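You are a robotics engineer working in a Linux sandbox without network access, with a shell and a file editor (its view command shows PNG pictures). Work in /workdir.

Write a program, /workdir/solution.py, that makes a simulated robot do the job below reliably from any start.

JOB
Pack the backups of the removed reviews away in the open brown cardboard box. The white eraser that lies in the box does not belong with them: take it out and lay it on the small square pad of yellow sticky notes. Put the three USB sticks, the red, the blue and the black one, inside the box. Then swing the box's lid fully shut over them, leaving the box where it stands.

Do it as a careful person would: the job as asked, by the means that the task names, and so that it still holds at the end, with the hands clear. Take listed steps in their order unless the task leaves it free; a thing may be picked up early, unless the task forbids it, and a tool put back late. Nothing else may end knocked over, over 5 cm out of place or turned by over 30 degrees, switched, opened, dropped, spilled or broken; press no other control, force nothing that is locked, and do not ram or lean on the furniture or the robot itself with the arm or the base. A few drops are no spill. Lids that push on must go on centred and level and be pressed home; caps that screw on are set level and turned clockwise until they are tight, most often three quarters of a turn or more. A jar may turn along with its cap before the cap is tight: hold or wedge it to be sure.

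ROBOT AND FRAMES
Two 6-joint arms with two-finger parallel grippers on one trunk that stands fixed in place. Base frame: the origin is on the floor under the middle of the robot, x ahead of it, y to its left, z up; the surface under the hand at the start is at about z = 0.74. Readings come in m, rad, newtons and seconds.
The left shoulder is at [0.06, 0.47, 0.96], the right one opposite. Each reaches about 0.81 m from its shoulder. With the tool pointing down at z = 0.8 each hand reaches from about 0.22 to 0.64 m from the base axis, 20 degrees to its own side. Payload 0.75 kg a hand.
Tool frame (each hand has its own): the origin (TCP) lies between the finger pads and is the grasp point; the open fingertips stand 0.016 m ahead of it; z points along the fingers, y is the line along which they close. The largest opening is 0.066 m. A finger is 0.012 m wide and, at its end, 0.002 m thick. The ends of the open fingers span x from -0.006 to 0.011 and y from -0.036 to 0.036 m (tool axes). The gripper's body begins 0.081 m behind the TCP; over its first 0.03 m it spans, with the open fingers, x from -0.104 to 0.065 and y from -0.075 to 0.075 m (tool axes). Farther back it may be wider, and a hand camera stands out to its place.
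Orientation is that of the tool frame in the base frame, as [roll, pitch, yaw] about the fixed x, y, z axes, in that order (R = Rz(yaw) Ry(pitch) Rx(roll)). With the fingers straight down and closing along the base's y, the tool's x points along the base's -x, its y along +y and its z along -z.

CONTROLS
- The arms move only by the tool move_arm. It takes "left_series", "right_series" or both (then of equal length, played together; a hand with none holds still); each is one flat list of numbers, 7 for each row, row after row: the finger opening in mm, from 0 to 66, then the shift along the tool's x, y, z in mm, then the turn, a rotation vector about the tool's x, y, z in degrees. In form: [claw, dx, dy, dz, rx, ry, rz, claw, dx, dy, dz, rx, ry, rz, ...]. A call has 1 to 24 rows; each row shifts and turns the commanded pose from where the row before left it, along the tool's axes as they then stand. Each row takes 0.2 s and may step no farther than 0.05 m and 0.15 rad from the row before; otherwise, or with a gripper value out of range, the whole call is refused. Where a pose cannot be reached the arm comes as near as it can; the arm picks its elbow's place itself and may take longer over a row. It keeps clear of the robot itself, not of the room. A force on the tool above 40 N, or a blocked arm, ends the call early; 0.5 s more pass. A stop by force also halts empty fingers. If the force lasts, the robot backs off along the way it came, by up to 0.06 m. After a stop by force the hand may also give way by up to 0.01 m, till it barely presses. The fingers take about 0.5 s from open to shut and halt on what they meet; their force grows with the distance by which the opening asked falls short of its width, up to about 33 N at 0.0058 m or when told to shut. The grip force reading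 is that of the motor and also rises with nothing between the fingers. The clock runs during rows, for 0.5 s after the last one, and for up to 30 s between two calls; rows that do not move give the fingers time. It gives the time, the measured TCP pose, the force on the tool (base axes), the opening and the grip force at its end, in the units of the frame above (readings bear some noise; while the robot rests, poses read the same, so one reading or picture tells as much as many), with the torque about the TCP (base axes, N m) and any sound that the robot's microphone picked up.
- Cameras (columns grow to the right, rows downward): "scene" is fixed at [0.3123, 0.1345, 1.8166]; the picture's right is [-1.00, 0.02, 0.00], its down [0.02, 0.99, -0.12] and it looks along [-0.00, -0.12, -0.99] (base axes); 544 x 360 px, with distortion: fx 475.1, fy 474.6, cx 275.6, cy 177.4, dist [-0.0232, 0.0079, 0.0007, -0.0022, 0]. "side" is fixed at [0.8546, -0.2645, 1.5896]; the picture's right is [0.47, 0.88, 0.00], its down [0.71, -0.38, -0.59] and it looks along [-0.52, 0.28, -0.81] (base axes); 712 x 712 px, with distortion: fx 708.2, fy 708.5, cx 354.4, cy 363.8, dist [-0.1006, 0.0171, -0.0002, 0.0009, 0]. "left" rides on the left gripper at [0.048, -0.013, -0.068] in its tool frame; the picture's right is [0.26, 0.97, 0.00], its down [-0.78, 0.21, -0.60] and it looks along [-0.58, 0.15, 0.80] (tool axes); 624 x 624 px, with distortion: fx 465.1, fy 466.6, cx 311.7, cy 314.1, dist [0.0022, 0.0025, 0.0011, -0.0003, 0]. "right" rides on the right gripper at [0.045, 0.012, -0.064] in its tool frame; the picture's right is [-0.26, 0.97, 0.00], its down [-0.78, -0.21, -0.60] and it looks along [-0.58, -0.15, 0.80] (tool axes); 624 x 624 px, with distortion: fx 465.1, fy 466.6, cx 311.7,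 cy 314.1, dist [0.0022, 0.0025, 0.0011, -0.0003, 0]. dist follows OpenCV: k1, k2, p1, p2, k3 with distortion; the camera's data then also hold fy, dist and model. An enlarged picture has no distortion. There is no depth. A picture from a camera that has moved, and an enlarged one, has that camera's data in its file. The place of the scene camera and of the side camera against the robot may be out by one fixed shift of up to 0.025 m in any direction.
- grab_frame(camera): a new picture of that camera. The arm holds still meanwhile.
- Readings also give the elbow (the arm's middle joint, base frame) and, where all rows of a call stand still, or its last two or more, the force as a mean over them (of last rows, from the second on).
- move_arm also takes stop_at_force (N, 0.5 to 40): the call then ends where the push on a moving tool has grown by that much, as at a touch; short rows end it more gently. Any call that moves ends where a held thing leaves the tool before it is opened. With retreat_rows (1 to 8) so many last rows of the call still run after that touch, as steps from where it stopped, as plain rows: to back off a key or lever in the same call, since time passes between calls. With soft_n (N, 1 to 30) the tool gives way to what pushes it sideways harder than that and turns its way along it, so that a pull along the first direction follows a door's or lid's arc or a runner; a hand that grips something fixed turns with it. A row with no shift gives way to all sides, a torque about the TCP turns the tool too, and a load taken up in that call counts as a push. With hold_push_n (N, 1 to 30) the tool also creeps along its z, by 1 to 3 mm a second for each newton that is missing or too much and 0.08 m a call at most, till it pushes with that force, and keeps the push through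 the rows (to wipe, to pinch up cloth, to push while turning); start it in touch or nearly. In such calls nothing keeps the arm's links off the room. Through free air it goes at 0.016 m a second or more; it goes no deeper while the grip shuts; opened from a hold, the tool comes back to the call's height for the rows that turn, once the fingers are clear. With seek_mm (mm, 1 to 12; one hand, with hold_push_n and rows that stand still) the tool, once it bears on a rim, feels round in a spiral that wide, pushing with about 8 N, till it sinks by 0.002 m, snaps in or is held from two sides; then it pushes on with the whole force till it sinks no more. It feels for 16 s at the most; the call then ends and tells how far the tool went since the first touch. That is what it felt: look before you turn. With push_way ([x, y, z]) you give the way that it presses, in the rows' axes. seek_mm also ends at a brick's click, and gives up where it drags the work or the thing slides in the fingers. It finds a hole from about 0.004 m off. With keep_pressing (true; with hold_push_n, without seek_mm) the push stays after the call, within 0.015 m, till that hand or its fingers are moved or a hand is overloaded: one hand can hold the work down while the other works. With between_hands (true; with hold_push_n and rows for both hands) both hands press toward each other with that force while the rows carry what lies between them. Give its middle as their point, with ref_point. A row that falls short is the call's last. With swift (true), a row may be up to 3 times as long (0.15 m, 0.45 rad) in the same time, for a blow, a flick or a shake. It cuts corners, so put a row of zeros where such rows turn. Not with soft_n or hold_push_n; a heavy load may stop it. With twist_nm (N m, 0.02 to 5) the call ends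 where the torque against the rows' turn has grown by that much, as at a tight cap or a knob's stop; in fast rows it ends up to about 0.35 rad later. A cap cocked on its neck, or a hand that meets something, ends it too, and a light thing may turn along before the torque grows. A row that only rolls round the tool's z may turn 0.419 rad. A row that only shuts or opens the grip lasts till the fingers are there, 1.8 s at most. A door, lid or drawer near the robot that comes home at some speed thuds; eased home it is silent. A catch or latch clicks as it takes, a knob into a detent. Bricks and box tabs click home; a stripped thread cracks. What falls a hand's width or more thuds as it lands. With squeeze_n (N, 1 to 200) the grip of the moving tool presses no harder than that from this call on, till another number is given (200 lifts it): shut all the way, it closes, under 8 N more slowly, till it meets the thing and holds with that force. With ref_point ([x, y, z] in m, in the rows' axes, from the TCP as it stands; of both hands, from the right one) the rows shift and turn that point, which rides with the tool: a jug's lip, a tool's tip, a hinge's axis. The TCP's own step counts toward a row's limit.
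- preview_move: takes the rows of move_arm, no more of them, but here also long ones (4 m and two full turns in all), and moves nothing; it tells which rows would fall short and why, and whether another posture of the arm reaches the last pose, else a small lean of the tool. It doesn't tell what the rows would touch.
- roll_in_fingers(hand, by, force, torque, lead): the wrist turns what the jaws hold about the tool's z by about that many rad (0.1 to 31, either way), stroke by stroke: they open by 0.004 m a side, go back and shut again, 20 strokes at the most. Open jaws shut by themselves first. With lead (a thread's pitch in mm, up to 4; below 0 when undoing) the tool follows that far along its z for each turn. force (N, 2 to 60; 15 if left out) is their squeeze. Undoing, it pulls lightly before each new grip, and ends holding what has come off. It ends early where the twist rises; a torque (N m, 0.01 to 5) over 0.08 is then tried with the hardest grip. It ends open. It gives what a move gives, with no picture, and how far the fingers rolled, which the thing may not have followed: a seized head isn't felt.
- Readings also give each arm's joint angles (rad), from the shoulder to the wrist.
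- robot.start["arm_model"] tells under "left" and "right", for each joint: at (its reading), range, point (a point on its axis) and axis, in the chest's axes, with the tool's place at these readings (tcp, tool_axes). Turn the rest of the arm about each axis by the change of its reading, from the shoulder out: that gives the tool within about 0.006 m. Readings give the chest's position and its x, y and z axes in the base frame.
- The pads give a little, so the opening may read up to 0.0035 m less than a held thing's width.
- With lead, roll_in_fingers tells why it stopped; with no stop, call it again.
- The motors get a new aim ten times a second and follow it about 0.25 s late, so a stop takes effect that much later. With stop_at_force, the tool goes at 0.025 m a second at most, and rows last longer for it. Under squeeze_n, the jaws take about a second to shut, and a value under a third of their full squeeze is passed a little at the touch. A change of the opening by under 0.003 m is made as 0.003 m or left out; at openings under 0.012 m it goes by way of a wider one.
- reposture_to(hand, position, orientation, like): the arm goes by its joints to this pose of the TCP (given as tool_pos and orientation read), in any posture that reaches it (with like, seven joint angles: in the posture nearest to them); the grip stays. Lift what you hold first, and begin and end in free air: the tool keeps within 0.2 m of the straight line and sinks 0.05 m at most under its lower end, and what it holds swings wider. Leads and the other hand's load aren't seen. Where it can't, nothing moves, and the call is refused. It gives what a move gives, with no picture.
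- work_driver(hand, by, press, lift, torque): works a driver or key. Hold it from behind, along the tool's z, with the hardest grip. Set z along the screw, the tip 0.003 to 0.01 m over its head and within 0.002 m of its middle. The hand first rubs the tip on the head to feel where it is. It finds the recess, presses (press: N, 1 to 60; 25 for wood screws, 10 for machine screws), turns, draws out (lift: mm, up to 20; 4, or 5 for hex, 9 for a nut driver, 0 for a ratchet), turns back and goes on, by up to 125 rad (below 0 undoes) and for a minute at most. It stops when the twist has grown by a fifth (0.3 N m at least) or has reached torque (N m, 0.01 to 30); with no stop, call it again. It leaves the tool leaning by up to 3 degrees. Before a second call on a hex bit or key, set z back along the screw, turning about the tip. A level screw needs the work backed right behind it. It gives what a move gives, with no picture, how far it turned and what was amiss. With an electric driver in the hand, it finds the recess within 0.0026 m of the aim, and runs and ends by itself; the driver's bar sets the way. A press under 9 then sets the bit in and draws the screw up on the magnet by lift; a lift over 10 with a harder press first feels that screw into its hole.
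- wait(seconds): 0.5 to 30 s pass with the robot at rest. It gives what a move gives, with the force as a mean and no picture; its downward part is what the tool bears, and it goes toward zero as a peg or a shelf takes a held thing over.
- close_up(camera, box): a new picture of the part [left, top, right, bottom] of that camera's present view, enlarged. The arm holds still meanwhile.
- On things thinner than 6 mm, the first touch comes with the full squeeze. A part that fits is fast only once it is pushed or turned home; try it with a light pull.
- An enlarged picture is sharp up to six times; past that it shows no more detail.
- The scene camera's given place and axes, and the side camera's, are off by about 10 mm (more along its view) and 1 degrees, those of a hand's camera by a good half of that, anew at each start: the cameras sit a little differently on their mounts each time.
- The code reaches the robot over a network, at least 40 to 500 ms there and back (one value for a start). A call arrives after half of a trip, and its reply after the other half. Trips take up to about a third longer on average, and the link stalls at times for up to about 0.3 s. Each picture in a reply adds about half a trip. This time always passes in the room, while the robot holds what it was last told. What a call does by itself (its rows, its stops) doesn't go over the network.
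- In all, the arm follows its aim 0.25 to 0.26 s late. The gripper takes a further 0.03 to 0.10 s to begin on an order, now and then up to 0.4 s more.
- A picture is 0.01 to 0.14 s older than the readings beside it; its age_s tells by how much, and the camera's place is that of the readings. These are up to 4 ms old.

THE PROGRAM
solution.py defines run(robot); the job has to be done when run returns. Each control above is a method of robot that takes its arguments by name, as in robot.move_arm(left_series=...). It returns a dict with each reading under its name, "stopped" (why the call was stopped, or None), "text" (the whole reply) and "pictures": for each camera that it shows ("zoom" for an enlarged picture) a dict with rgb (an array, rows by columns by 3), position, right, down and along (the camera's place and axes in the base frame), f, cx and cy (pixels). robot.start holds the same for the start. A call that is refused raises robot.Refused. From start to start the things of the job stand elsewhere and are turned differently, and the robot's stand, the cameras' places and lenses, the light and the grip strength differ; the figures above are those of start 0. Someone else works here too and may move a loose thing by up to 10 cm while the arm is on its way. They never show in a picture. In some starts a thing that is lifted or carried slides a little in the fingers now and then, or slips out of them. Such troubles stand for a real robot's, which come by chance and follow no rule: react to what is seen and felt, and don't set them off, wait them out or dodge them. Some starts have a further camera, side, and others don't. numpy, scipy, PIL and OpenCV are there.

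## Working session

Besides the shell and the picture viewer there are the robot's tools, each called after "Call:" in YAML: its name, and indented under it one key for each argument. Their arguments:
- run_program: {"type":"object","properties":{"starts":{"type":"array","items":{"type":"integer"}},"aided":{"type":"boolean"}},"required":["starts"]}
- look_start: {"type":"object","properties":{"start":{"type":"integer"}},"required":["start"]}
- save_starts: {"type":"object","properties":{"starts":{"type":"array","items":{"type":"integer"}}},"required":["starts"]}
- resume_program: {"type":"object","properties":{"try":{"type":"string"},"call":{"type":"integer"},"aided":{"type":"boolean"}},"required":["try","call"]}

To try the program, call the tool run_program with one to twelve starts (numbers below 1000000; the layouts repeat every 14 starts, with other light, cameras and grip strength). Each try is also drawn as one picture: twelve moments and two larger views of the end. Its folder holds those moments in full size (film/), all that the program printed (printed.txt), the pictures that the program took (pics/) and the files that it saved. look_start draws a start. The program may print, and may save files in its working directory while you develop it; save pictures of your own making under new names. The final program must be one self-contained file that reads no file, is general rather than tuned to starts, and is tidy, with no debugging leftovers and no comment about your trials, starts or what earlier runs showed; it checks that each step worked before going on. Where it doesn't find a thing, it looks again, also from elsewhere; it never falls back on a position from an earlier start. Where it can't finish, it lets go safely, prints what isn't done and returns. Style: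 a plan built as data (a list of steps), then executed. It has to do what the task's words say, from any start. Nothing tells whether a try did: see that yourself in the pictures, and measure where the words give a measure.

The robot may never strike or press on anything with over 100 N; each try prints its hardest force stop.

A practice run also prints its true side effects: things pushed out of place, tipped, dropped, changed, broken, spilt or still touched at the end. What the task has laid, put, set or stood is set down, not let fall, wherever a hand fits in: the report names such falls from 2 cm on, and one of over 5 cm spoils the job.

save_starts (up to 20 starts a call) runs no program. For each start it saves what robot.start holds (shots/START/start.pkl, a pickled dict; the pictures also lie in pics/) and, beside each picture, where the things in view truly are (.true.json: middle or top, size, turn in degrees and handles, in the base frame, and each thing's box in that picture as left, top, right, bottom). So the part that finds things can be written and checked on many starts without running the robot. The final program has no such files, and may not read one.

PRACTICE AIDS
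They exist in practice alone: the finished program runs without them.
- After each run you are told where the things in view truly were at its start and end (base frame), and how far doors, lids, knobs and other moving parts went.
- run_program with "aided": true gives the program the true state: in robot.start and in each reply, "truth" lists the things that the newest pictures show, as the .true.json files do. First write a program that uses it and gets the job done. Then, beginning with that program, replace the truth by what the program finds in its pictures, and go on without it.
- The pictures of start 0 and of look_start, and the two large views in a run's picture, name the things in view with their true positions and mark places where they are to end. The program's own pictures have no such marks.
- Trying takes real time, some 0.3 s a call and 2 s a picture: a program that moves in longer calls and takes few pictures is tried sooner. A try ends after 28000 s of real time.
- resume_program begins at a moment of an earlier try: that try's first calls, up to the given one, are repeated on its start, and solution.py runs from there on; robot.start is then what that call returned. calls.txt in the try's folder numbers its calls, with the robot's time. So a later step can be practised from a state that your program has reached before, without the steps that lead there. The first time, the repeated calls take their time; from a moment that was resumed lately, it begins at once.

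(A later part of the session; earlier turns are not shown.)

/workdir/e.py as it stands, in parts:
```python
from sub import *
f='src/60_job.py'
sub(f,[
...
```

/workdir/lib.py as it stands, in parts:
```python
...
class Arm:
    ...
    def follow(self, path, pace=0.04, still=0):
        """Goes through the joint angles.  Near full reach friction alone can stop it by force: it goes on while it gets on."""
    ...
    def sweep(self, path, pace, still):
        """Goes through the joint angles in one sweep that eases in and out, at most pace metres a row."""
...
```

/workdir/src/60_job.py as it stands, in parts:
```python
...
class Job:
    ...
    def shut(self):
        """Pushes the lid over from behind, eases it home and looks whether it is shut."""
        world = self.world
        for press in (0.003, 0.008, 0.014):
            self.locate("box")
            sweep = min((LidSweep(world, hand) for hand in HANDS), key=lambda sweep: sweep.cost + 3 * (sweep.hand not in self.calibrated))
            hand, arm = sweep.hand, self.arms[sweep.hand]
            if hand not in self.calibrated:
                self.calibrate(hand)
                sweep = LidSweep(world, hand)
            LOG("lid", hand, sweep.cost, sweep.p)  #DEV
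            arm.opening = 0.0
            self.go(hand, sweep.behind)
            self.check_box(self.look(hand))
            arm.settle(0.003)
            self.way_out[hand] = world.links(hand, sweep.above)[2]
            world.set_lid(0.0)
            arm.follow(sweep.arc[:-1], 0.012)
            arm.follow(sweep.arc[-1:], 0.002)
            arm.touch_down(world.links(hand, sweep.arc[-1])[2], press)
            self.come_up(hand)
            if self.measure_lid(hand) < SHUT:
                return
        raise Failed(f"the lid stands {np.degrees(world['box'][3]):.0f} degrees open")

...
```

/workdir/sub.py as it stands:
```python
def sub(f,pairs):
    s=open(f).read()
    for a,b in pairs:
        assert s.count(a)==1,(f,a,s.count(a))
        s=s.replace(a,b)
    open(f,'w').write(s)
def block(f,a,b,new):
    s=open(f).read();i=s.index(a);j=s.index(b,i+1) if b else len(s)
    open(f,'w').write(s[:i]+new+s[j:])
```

Call:
run_program:
  starts: [110,127,132]
  aided: true

```text
start 110: the program ran to its end; ended at 62 s after 44 calls; force stops 0; side effects: none; picture: runs/022_start110/film.png
truly, at the start (base frame, m): eraser middle [0.483, 0.12, 0.75], turned 25.0 degrees; sticky notes middle [0.465, 0.317, 0.745], turned -48.0 degrees; usb stick middle [0.284, 0.253, 0.744], turned 7.0 degrees; cardboard box middle [0.443, 0.114, 0.777], turned 9.0 degrees; usb stick middle [0.337, -0.271, 0.744], turned 117.0 degrees; usb stick middle [0.473, -0.239, 0.744], turned 53.0 degrees; box lid middle [0.43, 0.196, 0.888], turned to 105.0 degrees (shut 0.0, open 110.0)
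truly, at the end (base frame, m): eraser middle [0.483, 0.12, 0.75], turned 25.0 degrees; sticky notes middle [0.465, 0.317, 0.745], turned -48.0 degrees; usb stick middle [0.284, 0.253, 0.744], turned 7.0 degrees; cardboard box middle [0.443, 0.114, 0.777], turned 9.0 degrees; usb stick middle [0.337, -0.271, 0.744], turned 117.0 degrees; usb stick middle [0.473, -0.239, 0.744], turned 53.0 degrees; box lid middle [0.444, 0.105, 0.815], turned to -0.0 degrees (shut 0.0, open 110.0); mouse back button middle [0.716, 0.229, 0.767], slid to -0.0 (shut 0.0, open 0.001); computer mouse middle [0.725, 0.206, 0.758], turned -77.0 degrees; mouse forward button middle [0.731, 0.232, 0.767], slid to -0.0 (shut 0.0, open 0.001); right mouse button middle [0.76, 0.189, 0.763], slid to -0.0 (shut 0.0, open 0.001); right arrow key middle [0.674, 0.31, 0.746], slid to -0.0 (shut 0.0, open 0.001); left mouse button middle [0.755, 0.21, 0.771], slid to -0.0 (shut 0.0, open 0.001); scroll wheel middle [0.763, 0.198, 0.762], turned to 0.0 degrees (shut 0.0, open 360.0); right shift key middle [0.693, 0.311, 0.747], slid to -0.0 (shut 0.0, open 0.001); up arrow key middle [0.691, 0.333, 0.747], slid to -0.0 (shut 0.0, open 0.001)
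truly, parts that move: box lid turns from 0 (shut) to 110 (open) degrees: 105 at the start, -0 to 105 on the way, -0 at the end; right arrow key slides from 0 (shut) to 1 (open) mm: -0 at the start, -0 to -0 on the way, -0 at the end; down arrow key slides from 0 (shut) to 1 (open) mm: -0 at the start, -0 to -0 on the way, -0 at the end; right shift key slides from 0 (shut) to 1 (open) mm: -0 at the start, -0 to -0 on the way, -0 at the end; up arrow key slides from 0 (shut) to 1 (open) mm: -0 at the start, -0 to -0 on the way, -0 at the end; mouse back button slides from 0 (shut) to 1 (open) mm: -0 at the start, -0 to -0 on the way, -0 at the end; enter key slides from 0 (shut) to 1 (open) mm: -0 at the start, -0 to -0 on the way, -0 at the end; quote key slides from 0 (shut) to 1 (open) mm: -0 at the start, -0 to -0 on the way, -0 at the end
90:[88.6] 70:[68.9] 50:[49.2] 40:[38.7] 30:[28.3] 24:[22.7] 18:[16.7] 14:[12.9] 10:[8.8] 7:[6.4] 4:[3.0] 2:[0.3] 0:[-0.0]
Done: the eraser is on the pad, the sticks are in the box and the lid is shut.

start 127: the program ran to its end; ended at 101 s after 56 calls; force stops 0; side effects: none; picture: runs/022_start127/film.png
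truly, at the start (base frame, m): eraser middle [0.421, 0.014, 0.75], turned -175.0 degrees; sticky notes middle [0.401, 0.319, 0.745], turned 17.0 degrees; usb stick middle [0.41, 0.182, 0.744], turned -173.0 degrees; cardboard box middle [0.46, 0.007, 0.777], turned 169.0 degrees; usb stick middle [0.318, -0.097, 0.744], turned 2.0 degrees; usb stick middle [0.47, -0.145, 0.744], turned 21.0 degrees; box lid middle [0.444, -0.075, 0.888], turned to 105.0 degrees (shut 0.0, open 110.0)
truly, at the end (base frame, m): eraser middle [0.421, 0.015, 0.75], turned -175.0 degrees; sticky notes middle [0.401, 0.319, 0.745], turned 17.0 degrees; usb stick middle [0.41, 0.182, 0.744], turned -173.0 degrees; cardboard box middle [0.46, 0.007, 0.777], turned 169.0 degrees; usb stick middle [0.318, -0.097, 0.744], turned 2.0 degrees; usb stick middle [0.47, -0.145, 0.744], turned 21.0 degrees; box lid middle [0.462, 0.016, 0.815], turned to -0.0 degrees (shut 0.0, open 110.0); mouse back button middle [0.716, 0.229, 0.767], slid to -0.0 (shut 0.0, open 0.001); computer mouse middle [0.725, 0.206, 0.758], turned -77.0 degrees; mouse forward button middle [0.731, 0.232, 0.767], slid to -0.0 (shut 0.0, open 0.001); right mouse button middle [0.76, 0.189, 0.763], slid to -0.0 (shut 0.0, open 0.001); left mouse button middle [0.755, 0.21, 0.771], slid to -0.0 (shut 0.0, open 0.001); scroll wheel middle [0.763, 0.198, 0.762], turned to 0.0 degrees (shut 0.0, open 360.0); right arrow key middle [0.674, 0.31, 0.746], slid to -0.0 (shut 0.0, open 0.001); right shift key middle [0.693, 0.311, 0.747], slid to -0.0 (shut 0.0, open 0.001); down arrow key middle [0.672, 0.331, 0.746], slid to -0.0 (shut 0.0, open 0.001)
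truly, parts that move: box lid turns from 0 (shut) to 110 (open) degrees: 105 at the start, -0 to 105 on the way, -0 at the end; mouse back button slides from 0 (shut) to 1 (open) mm: -0 at the start, -0 to -0 on the way, -0 at the end; right mouse button slides from 0 (shut) to 1 (open) mm: -0 at the start, -0 to -0 on the way, -0 at the end; mouse forward button slides from 0 (shut) to 1 (open) mm: -0 at the start, -0 to -0 on the way, -0 at the end; left mouse button slides from 0 (shut) to 1 (open) mm: -0 at the start, -0 to -0 on the way, -0 at the end; scroll wheel turns from 0 (shut) to 360 (open) degrees: 0 at the start, 0 to 0 on the way, 0 at the end; right arrow key slides from 0 (shut) to 1 (open) mm: -0 at the start, -0 to -0 on the way, -0 at the end; right shift key slides from 0 (shut) to 1 (open) mm: -0 at the start, -0 to -0 on the way, -0 at the end
90:[90.7] 70:[70.6] 50:[49.8] 40:[39.6] 30:[30.3] 24:[22.7] 18:[16.7] 14:[11.4] 10:[8.0] 7:[4.7] 4:[2.3] 2:[-0.0] 0:[-0.0]
Done: the eraser is on the pad, the sticks are in the box and the lid is shut.

start 132: the program ran to its end; ended at 73 s after 46 calls; force stops 0; side effects: none; picture: runs/022_start132/film.png
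truly, at the start (base frame, m): eraser middle [0.427, 0.044, 0.75], turned 131.0 degrees; sticky notes middle [0.466, 0.209, 0.745], turned 173.0 degrees; usb stick middle [0.331, 0.23, 0.744], turned -25.0 degrees; cardboard box middle [0.444, 0.008, 0.777], turned 115.0 degrees; usb stick middle [0.502, -0.256, 0.744], turned -1.0 degrees; usb stick middle [0.524, -0.204, 0.744], turned 44.0 degrees; box lid middle [0.368, -0.027, 0.888], turned to 105.0 degrees (shut 0.0, open 110.0)
truly, at the end (base frame, m): eraser middle [0.427, 0.044, 0.75], turned 131.0 degrees; sticky notes middle [0.466, 0.209, 0.745], turned 173.0 degrees; usb stick middle [0.331, 0.23, 0.744], turned -25.0 degrees; cardboard box middle [0.444, 0.008, 0.777], turned 115.0 degrees; usb stick middle [0.502, -0.256, 0.744], turned -1.0 degrees; usb stick middle [0.524, -0.204, 0.744], turned 44.0 degrees; box lid middle [0.452, 0.012, 0.815], turned to -0.0 degrees (shut 0.0, open 110.0); mouse back button middle [0.766, 0.229, 0.767], slid to -0.0 (shut 0.0, open 0.001); computer mouse middle [0.775, 0.206, 0.758], turned -77.0 degrees; mouse forward button middle [0.781, 0.232, 0.767], slid to -0.0 (shut 0.0, open 0.001); right mouse button middle [0.81, 0.189, 0.763], slid to -0.0 (shut 0.0, open 0.001); left mouse button middle [0.805, 0.21, 0.771], slid to -0.0 (shut 0.0, open 0.001); right arrow key middle [0.724, 0.31, 0.746], slid to -0.0 (shut 0.0, open 0.001); scroll wheel middle [0.813, 0.198, 0.762], turned to 0.0 degrees (shut 0.0, open 360.0); right shift key middle [0.743, 0.312, 0.747], slid to -0.0 (shut 0.0, open 0.001); up arrow key middle [0.741, 0.333, 0.747], slid to -0.0 (shut 0.0, open 0.001)
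truly, parts that move: box lid turns from 0 (shut) to 110 (open) degrees: 105 at the start, -0 to 105 on the way, -0 at the end; mouse back button slides from 0 (shut) to 1 (open) mm: -0 at the start, -0 to -0 on the way, -0 at the end; mouse forward button slides from 0 (shut) to 1 (open) mm: -0 at the start, -0 to -0 on the way, -0 at the end; right mouse button slides from 0 (shut) to 1 (open) mm: -0 at the start, -0 to -0 on the way, -0 at the end; left mouse button slides from 0 (shut) to 1 (open) mm: -0 at the start, -0 to -0 on the way, -0 at the end; right arrow key slides from 0 (shut) to 1 (open) mm: -0 at the start, -0 to -0 on the way, -0 at the end; scroll wheel turns from 0 (shut) to 360 (open) degrees: 0 at the start, 0 to 0 on the way, 0 at the end; right shift key slides from 0 (shut) to 1 (open) mm: -0 at the start, -0 to -0 on the way, -0 at the end
90:[88.5] 70:[68.6] 50:[48.5] 40:[38.8] 30:[28.8] 24:[22.4] 18:[16.6] 14:[13.3] 10:[8.5] 7:[5.9] 4:[3.4] 2:[1.9] 0:[0.3]
Done: the eraser is on the pad, the sticks are in the box and the lid is shut.
```

```bash
cd /workdir && grep -h "probe\|TEXT" runs/022_*/log.txt | tr '\n' ' ' | sed 's/=====/\n/g'
```

```text
[27] 
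 probe [37] probe 90 [88.6] [39] probe 70 [68.9] [41] probe 50 [49.2] [42] probe 40 [38.7] [44] probe 30 [28.3] [46] probe 24 [22.7] [48] probe 18 [16.7] [50] probe 14 [12.9] [52] probe 10 [8.8] [54] probe 7 [6.4] [56] probe 4 [3.0] [58] TEXT ['heard: thud'] [58] probe 2 [0.3] [60] probe 0 [-0.0] [30] 
 probe [71] probe 90 [90.7] [74] probe 70 [70.6] [76] probe 50 [49.8] [78] probe 40 [39.6] [80] probe 30 [30.3] [82] probe 24 [22.7] [85] probe 18 [16.7] [87] probe 14 [11.4] [89] probe 10 [8.0] [92] probe 7 [4.7] [94] probe 4 [2.3] [96] probe 2 [-0.0] [98] probe 0 [-0.0] [30] 
 probe [45] probe 90 [88.5] [48] probe 70 [68.6] [50] probe 50 [48.5] [52] probe 40 [38.8] [54] probe 30 [28.8] [56] probe 24 [22.4] [58] probe 18 [16.6] [60] probe 14 [13.3] [62] probe 10 [8.5] [64] probe 7 [5.9] [66] probe 4 [3.4] [68] probe 2 [1.9] [70] probe 0 [0.3] 
```

```bash
cd /workdir && python3 - <<'E'
from sub import sub
sub('src/60_job.py',[("arm.follow(sweep.arc[-1:], 0.002)","arm.follow(sweep.arc[-1:], 0.0007)")])
E
cat > src/x7.py <<'E'

PLAN = [PLAN[0], PLAN[8]]
E
python3 build.py dev src/60_job.py src/x7.py
```

```text
(no output)
```

Call:
run_program:
  starts: [110,127,132,100,113]
  aided: true

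```text
start 110: the program ran to its end; ended at 63 s after 28 calls; force stops 0; side effects: none; picture: runs/023_start110/film.png
truly, at the start (base frame, m): eraser middle [0.483, 0.12, 0.75], turned 25.0 degrees; sticky notes middle [0.465, 0.317, 0.745], turned -48.0 degrees; usb stick middle [0.284, 0.253, 0.744], turned 7.0 degrees; cardboard box middle [0.443, 0.114, 0.777], turned 9.0 degrees; usb stick middle [0.337, -0.271, 0.744], turned 117.0 degrees; usb stick middle [0.473, -0.239, 0.744], turned 53.0 degrees; box lid middle [0.43, 0.196, 0.888], turned to 105.0 degrees (shut 0.0, open 110.0)
truly, at the end (base frame, m): eraser middle [0.483, 0.119, 0.75], turned 25.0 degrees; sticky notes middle [0.465, 0.317, 0.745], turned -48.0 degrees; usb stick middle [0.284, 0.253, 0.744], turned 7.0 degrees; cardboard box middle [0.443, 0.113, 0.777], turned 9.0 degrees; usb stick middle [0.337, -0.271, 0.744], turned 117.0 degrees; usb stick middle [0.473, -0.239, 0.744], turned 53.0 degrees; box lid middle [0.445, 0.104, 0.815], turned to -0.0 degrees (shut 0.0, open 110.0); mouse back button middle [0.716, 0.229, 0.767], slid to -0.0 (shut 0.0, open 0.001); mouse forward button middle [0.731, 0.232, 0.767], slid to -0.0 (shut 0.0, open 0.001); computer mouse middle [0.725, 0.206, 0.758], turned -77.0 degrees; right arrow key middle [0.674, 0.31, 0.746], slid to -0.0 (shut 0.0, open 0.001); down arrow key middle [0.672, 0.331, 0.746], slid to -0.0 (shut 0.0, open 0.001); left mouse button middle [0.755, 0.21, 0.771], slid to -0.0 (shut 0.0, open 0.001); right shift key middle [0.693, 0.311, 0.747], slid to -0.0 (shut 0.0, open 0.001); right mouse button middle [0.76, 0.189, 0.763], slid to -0.0 (shut 0.0, open 0.001); scroll wheel middle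 [0.763, 0.198, 0.762], turned to 0.0 degrees (shut 0.0, open 360.0)
truly, parts that move: box lid turns from 0 (shut) to 110 (open) degrees: 105 at the start, -0 to 105 on the way, -0 at the end; right arrow key slides from 0 (shut) to 1 (open) mm: -0 at the start, -0 to -0 on the way, -0 at the end; down arrow key slides from 0 (shut) to 1 (open) mm: -0 at the start, -0 to -0 on the way, -0 at the end; right shift key slides from 0 (shut) to 1 (open) mm: -0 at the start, -0 to -0 on the way, -0 at the end; up arrow key slides from 0 (shut) to 1 (open) mm: -0 at the start, -0 to -0 on the way, -0 at the end; mouse back button slides from 0 (shut) to 1 (open) mm: -0 at the start, -0 to -0 on the way, -0 at the end; enter key slides from 0 (shut) to 1 (open) mm: -0 at the start, -0 to -0 on the way, -0 at the end; quote key slides from 0 (shut) to 1 (open) mm: -0 at the start, -0 to -0 on the way, -0 at the end
Done: the eraser is on the pad, the sticks are in the box and the lid is shut.

start 127: the program ran to its end; ended at 96 s after 39 calls; force stops 0; side effects: none; picture: runs/023_start127/film.png
truly, at the start (base frame, m): eraser middle [0.421, 0.014, 0.75], turned -175.0 degrees; sticky notes middle [0.401, 0.319, 0.745], turned 17.0 degrees; usb stick middle [0.41, 0.182, 0.744], turned -173.0 degrees; cardboard box middle [0.46, 0.007, 0.777], turned 169.0 degrees; usb stick middle [0.318, -0.097, 0.744], turned 2.0 degrees; usb stick middle [0.47, -0.145, 0.744], turned 21.0 degrees; box lid middle [0.444, -0.075, 0.888], turned to 105.0 degrees (shut 0.0, open 110.0)
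truly, at the end (base frame, m): eraser middle [0.423, 0.018, 0.75], turned -175.0 degrees; sticky notes middle [0.401, 0.319, 0.745], turned 17.0 degrees; usb stick middle [0.41, 0.182, 0.744], turned -173.0 degrees; cardboard box middle [0.462, 0.011, 0.777], turned 169.0 degrees; usb stick middle [0.318, -0.097, 0.744], turned 2.0 degrees; usb stick middle [0.47, -0.145, 0.744], turned 21.0 degrees; box lid middle [0.464, 0.02, 0.815], turned to -0.0 degrees (shut 0.0, open 110.0)
truly, parts that move: box lid turns from 0 (shut) to 110 (open) degrees: 105 at the start, -0 to 105 on the way, -0 at the end; mouse back button slides from 0 (shut) to 1 (open) mm: -0 at the start, -0 to -0 on the way, -0 at the end; mouse forward button slides from 0 (shut) to 1 (open) mm: -0 at the start, -0 to -0 on the way, -0 at the end; right mouse button slides from 0 (shut) to 1 (open) mm: -0 at the start, -0 to -0 on the way, -0 at the end; left mouse button slides from 0 (shut) to 1 (open) mm: -0 at the start, -0 to -0 on the way, -0 at the end; scroll wheel turns from 0 (shut) to 360 (open) degrees: 0 at the start, 0 to 0 on the way, 0 at the end; right arrow key slides from 0 (shut) to 1 (open) mm: -0 at the start, -0 to -0 on the way, -0 at the end; right shift key slides from 0 (shut) to 1 (open) mm: -0 at the start, -0 to -0 on the way, -0 at the end
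Done: the eraser is on the pad, the sticks are in the box and the lid is shut.

start 132: the program ran to its end; ended at 67 s after 28 calls; force stops 0; side effects: none; picture: runs/023_start132/film.png
truly, at the start (base frame, m): eraser middle [0.427, 0.044, 0.75], turned 131.0 degrees; sticky notes middle [0.466, 0.209, 0.745], turned 173.0 degrees; usb stick middle [0.331, 0.23, 0.744], turned -25.0 degrees; cardboard box middle [0.444, 0.008, 0.777], turned 115.0 degrees; usb stick middle [0.502, -0.256, 0.744], turned -1.0 degrees; usb stick middle [0.524, -0.204, 0.744], turned 44.0 degrees; box lid middle [0.368, -0.027, 0.888], turned to 105.0 degrees (shut 0.0, open 110.0)
truly, at the end (base frame, m): eraser middle [0.429, 0.043, 0.75], turned 130.0 degrees; sticky notes middle [0.466, 0.209, 0.745], turned 173.0 degrees; usb stick middle [0.331, 0.23, 0.744], turned -25.0 degrees; cardboard box middle [0.445, 0.007, 0.777], turned 114.0 degrees; usb stick middle [0.502, -0.256, 0.744], turned -1.0 degrees; usb stick middle [0.524, -0.204, 0.744], turned 44.0 degrees; box lid middle [0.454, 0.011, 0.815], turned to -0.0 degrees (shut 0.0, open 110.0)
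truly, parts that move: box lid turns from 0 (shut) to 110 (open) degrees: 105 at the start, -0 to 105 on the way, -0 at the end; mouse back button slides from 0 (shut) to 1 (open) mm: -0 at the start, -0 to -0 on the way, -0 at the end; mouse forward button slides from 0 (shut) to 1 (open) mm: -0 at the start, -0 to -0 on the way, -0 at the end; right mouse button slides from 0 (shut) to 1 (open) mm: -0 at the start, -0 to -0 on the way, -0 at the end; left mouse button slides from 0 (shut) to 1 (open) mm: -0 at the start, -0 to -0 on the way, -0 at the end; right arrow key slides from 0 (shut) to 1 (open) mm: -0 at the start, -0 to -0 on the way, -0 at the end; scroll wheel turns from 0 (shut) to 360 (open) degrees: 0 at the start, 0 to 0 on the way, 0 at the end; right shift key slides from 0 (shut) to 1 (open) mm: -0 at the start, -0 to -0 on the way, -0 at the end
Done: the eraser is on the pad, the sticks are in the box and the lid is shut.

start 100: the program ran to its end; ended at 64 s after 29 calls; force stops 0; side effects: none; picture: runs/023_start100/film.png
truly, at the start (base frame, m): eraser middle [0.431, 0.079, 0.75], turned 100.0 degrees; sticky notes middle [0.456, 0.205, 0.745], turned -155.0 degrees; usb stick middle [0.379, 0.294, 0.744], turned 82.0 degrees; cardboard box middle [0.427, 0.039, 0.777], turned 84.0 degrees; usb stick middle [0.344, -0.215, 0.744], turned 90.0 degrees; usb stick middle [0.44, -0.167, 0.744], turned -164.0 degrees; box lid middle [0.344, 0.048, 0.888], turned to 105.0 degrees (shut 0.0, open 110.0)
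truly, at the end (base frame, m): eraser middle [0.433, 0.078, 0.75], turned 100.0 degrees; sticky notes middle [0.456, 0.205, 0.745], turned -155.0 degrees; usb stick middle [0.379, 0.294, 0.744], turned 82.0 degrees; cardboard box middle [0.428, 0.038, 0.777], turned 84.0 degrees; usb stick middle [0.344, -0.215, 0.744], turned 90.0 degrees; usb stick middle [0.44, -0.167, 0.744], turned -164.0 degrees; box lid middle [0.438, 0.037, 0.815], turned to -0.0 degrees (shut 0.0, open 110.0)
truly, parts that move: box lid turns from 0 (shut) to 110 (open) degrees: 105 at the start, -0 to 105 on the way, -0 at the end; right mouse button slides from 0 (shut) to 1 (open) mm: -0 at the start, -0 to -0 on the way, -0 at the end; left mouse button slides from 0 (shut) to 1 (open) mm: -0 at the start, -0 to -0 on the way, -0 at the end
Done: the eraser is on the pad, the sticks are in the box and the lid is shut.

start 113: the program ran to its end; ended at 87 s after 39 calls; force stops 0; side effects: none; picture: runs/023_start113/film.png
truly, at the start (base frame, m): eraser middle [0.421, 0.015, 0.75], turned -175.0 degrees; sticky notes middle [0.401, 0.319, 0.745], turned 17.0 degrees; usb stick middle [0.41, 0.182, 0.744], turned -172.0 degrees; cardboard box middle [0.46, 0.007, 0.777], turned 169.0 degrees; usb stick middle [0.318, -0.097, 0.744], turned 2.0 degrees; usb stick middle [0.47, -0.145, 0.744], turned 21.0 degrees; box lid middle [0.444, -0.075, 0.888], turned to 105.0 degrees (shut 0.0, open 110.0)
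truly, at the end (base frame, m): eraser middle [0.421, 0.015, 0.75], turned -175.0 degrees; sticky notes middle [0.401, 0.319, 0.745], turned 17.0 degrees; usb stick middle [0.41, 0.182, 0.744], turned -172.0 degrees; cardboard box middle [0.461, 0.008, 0.777], turned 169.0 degrees; usb stick middle [0.318, -0.097, 0.744], turned 2.0 degrees; usb stick middle [0.47, -0.145, 0.744], turned 21.0 degrees; box lid middle [0.463, 0.017, 0.815], turned to -0.0 degrees (shut 0.0, open 110.0)
truly, parts that move: box lid turns from 0 (shut) to 110 (open) degrees: 105 at the start, -0 to 105 on the way, -0 at the end; mouse back button slides from 0 (shut) to 1 (open) mm: -0 at the start, -0 to -0 on the way, -0 at the end; mouse forward button slides from 0 (shut) to 1 (open) mm: -0 at the start, -0 to -0 on the way, -0 at the end; right mouse button slides from 0 (shut) to 1 (open) mm: -0 at the start, -0 to -0 on the way, -0 at the end; left mouse button slides from 0 (shut) to 1 (open) mm: -0 at the start, -0 to -0 on the way, -0 at the end; scroll wheel turns from 0 (shut) to 360 (open) degrees: 0 at the start, 0 to 0 on the way, 0 at the end; right arrow key slides from 0 (shut) to 1 (open) mm: -0 at the start, -0 to -0 on the way, -0 at the end; right shift key slides from 0 (shut) to 1 (open) mm: -0 at the start, -0 to -0 on the way, -0 at the end
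Done: the eraser is on the pad, the sticks are in the box and the lid is shut.
```

```bash
cd /workdir && for r in runs/023_*; do echo -n "$r: "; awk '/===== shut the lid/,0' $r/log.txt | grep "check box\|TEXT\|touch\| down\| lid" | cut -c1-40 | tr '\n' '|'; echo; done
```

```text
runs/023_start100: [26] ===== shut the lid|[26] lid left 1.5731912210643038 [ 0.005|[40] check box left True misfit 0.000|[50] TEXT ['heard: thud']|[53] touch [ 2.8 -1.   6.4] [ 3.5 -5.2 1|[54] down [ 3.  -0.9  6.2] [ 6.7 -9.4 15|[60] lid 0.7790273803080956 0.4406302195|[64] lid 0.6225024053838446 0.3387340059|
runs/023_start110: [26] ===== shut the lid|[26] lid left 1.2743974914863725 [-0.001|[34] check box left True misfit 0.000|[45] TEXT ['heard: thud']|[48] touch [ 2.3 -4.4  5.3] [-0.6  0.   |[49] down [ 2.1 -4.4  5.4] [  9.3 -12.5 |[58] lid 2.0599012111260673 0.4352834187|[62] lid 1.7439044553566563 0.3652591326|
runs/023_start113: [26] ===== shut the lid|[50] lid right 2.6624998809158154 [ 0.00|[62] check box right True misfit 0.000|[76] touch [0.5 1.6 6. ] [5.2 7.1 9.3]|[77] down [0.9 2.  6.1] [ 2.3  5.  10.3]|[83] lid 2.349988905341812 0.38125623748|[87] lid 2.0939880827635413 0.2825326882|
runs/023_start127: [30] ===== shut the lid|[56] lid right 2.653834221776409 [ 0.008|[69] check box right True misfit 0.000|[83] touch [2.1 3.8 6.7] [-2.5 -5.6  8.3|[84] down [2.1 3.8 6.8] [-0.4  0.5  8. ]|[91] lid 2.426878698428663 0.39977627020|[96] lid 2.0874137652283116 0.2810883376|
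runs/023_start132: [30] ===== shut the lid|[30] lid left 1.8527932212620168 [ 0.016|[43] check box left True misfit 0.000|[54] TEXT ['heard: thud']|[57] touch [ 0.7 -1.9  4.1] [-8.8  8.8  |[57] down [ 0.7 -1.9  4.1] [-8.8  8.8  6|[62] lid 0.7381167178768242 0.4616731462|[67] lid 0.8321104818413672 0.3644815169|
```

```bash
cd /workdir && python3 - <<'E'
from sub import sub
sub('src/60_job.py',[("arm.follow(sweep.arc[-1:], 0.0007)","arm.follow(sweep.arc[-1:], 0.002)")])
E
for r in runs/01[5679]_* runs/02[01]_*; do grep " lid [-0-9TF]" $r/log.txt | sed 's/True//;s/False/F/' | awk '{printf "%.1f/", $3}'; echo -n " "; done; echo; python3 build.py final && awk 'length>130' solution.py | wc -l; awk '{print length}' solution.py | sort -n | tail -3; cat > lint.py <<'E'
import ast,collections,re
src=open('solution.py').read();t=ast.parse(src)
words=collections.Counter(re.findall(r'[A-Za-z_]\w*',src))
for n in ast.walk(t):
    if isinstance(n,(ast.FunctionDef,ast.ClassDef)) and words[n.name]<2:print('unused def',n.name)
    if isinstance(n,ast.FunctionDef):
        st={x.id for x in ast.walk(n) if isinstance(x,ast.Name) and isinstance(x.ctx,ast.Store)}|{a.arg for a in n.args.args}
        ld={x.id for x in ast.walk(n) if isinstance(x,ast.Name) and isinstance(x.ctx,ast.Load)}
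        if st-ld-{'_','self'}:print('unused var',n.name,st-ld-{'_','self'})
for n in t.body:
    if isinstance(n,ast.Assign):
        for x in ast.walk(n.targets[0]):
            if isinstance(x,ast.Name) and words[x.id]<2:print('unused const',x.id)
    if isinstance(n,(ast.Import,ast.ImportFrom)):
        for a in n.names:
            if words[a.asname or a.name]<2:print('unused import',a.name)
S={x.attr for x in ast.walk(t) if isinstance(x,ast.Attribute) and isinstance(x.ctx,ast.Store)};L={x.attr for x in ast.walk(t) if isinstance(x,ast.Attribute) and isinstance(x.ctx,ast.Load)}
print('unused attr',S-L)
E
python3 lint.py
```

```text
0.8/0.7/  0.9/0.8/ 0.6/0.8/ 0.4/0.6/ 0.8/0.9/ 0.9/0.7/ 1.8/1.4/ 0.5/0.5/ -1.8/-1.3/ 2.1/1.9/ 0.6/0.8/ 1.0/0.9/ 1.2/0.8/ 0.8/0.8/ 1.5/1.6/ 1.8/1.5/ 0.6/0.4/ 1.6/1.2/  1.2/0.9/ 1.7/1.3/ 0.8/0.9/ 2.1/1.9/ 1.6/1.3/ 0.4/0.9/ 1.0/1.0/ 2.3/2.1/ 0.7/1.1/ 0.1/0.4/ 0.3/0.8/ 0.6/1.1/ 0.7/0.7/ 2.2/2.0/ -1.1/-0.9/ 0.9/0.9/ 0.8/0.8/ 1.6/1.5/ 1.0/0.9/ 1.8/1.8/ 0.7/0.6/  0.6/0.6/ 1.6/1.5/ 0.9/1.0/ -1.2/-0.9/ 2.0/1.5/ 2.0/1.8/ 0.7/0.6/ 1.7/1.3/ 0.0/0.7/ 0.6/0.6/ 0.3/0.3/ 1.5/1.4/ 0.6/0.8/ 
5
137
137
138
unused def run
unused def __contains__
unused def __getitem__
unused attr set()
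```

```bash
cd /workdir && python3 lint.py; awk 'length>130 {print FILENAME": "FNR": "length}' solution.py; grep -n "SHUT" src/*.py | head -20; wc -l solution.py
```

```text
unused def run
unused def __contains__
unused def __getitem__
unused attr set()
solution.py: 744: 132
solution.py: 1030: 137
solution.py: 1083: 137
solution.py: 1282: 137
solution.py: 1812: 138
src/60_job.py:7:SHUT = np.radians(2.5)
src/60_job.py:415:            if self.measure_lid(hand) < SHUT:
1869 solution.py
```

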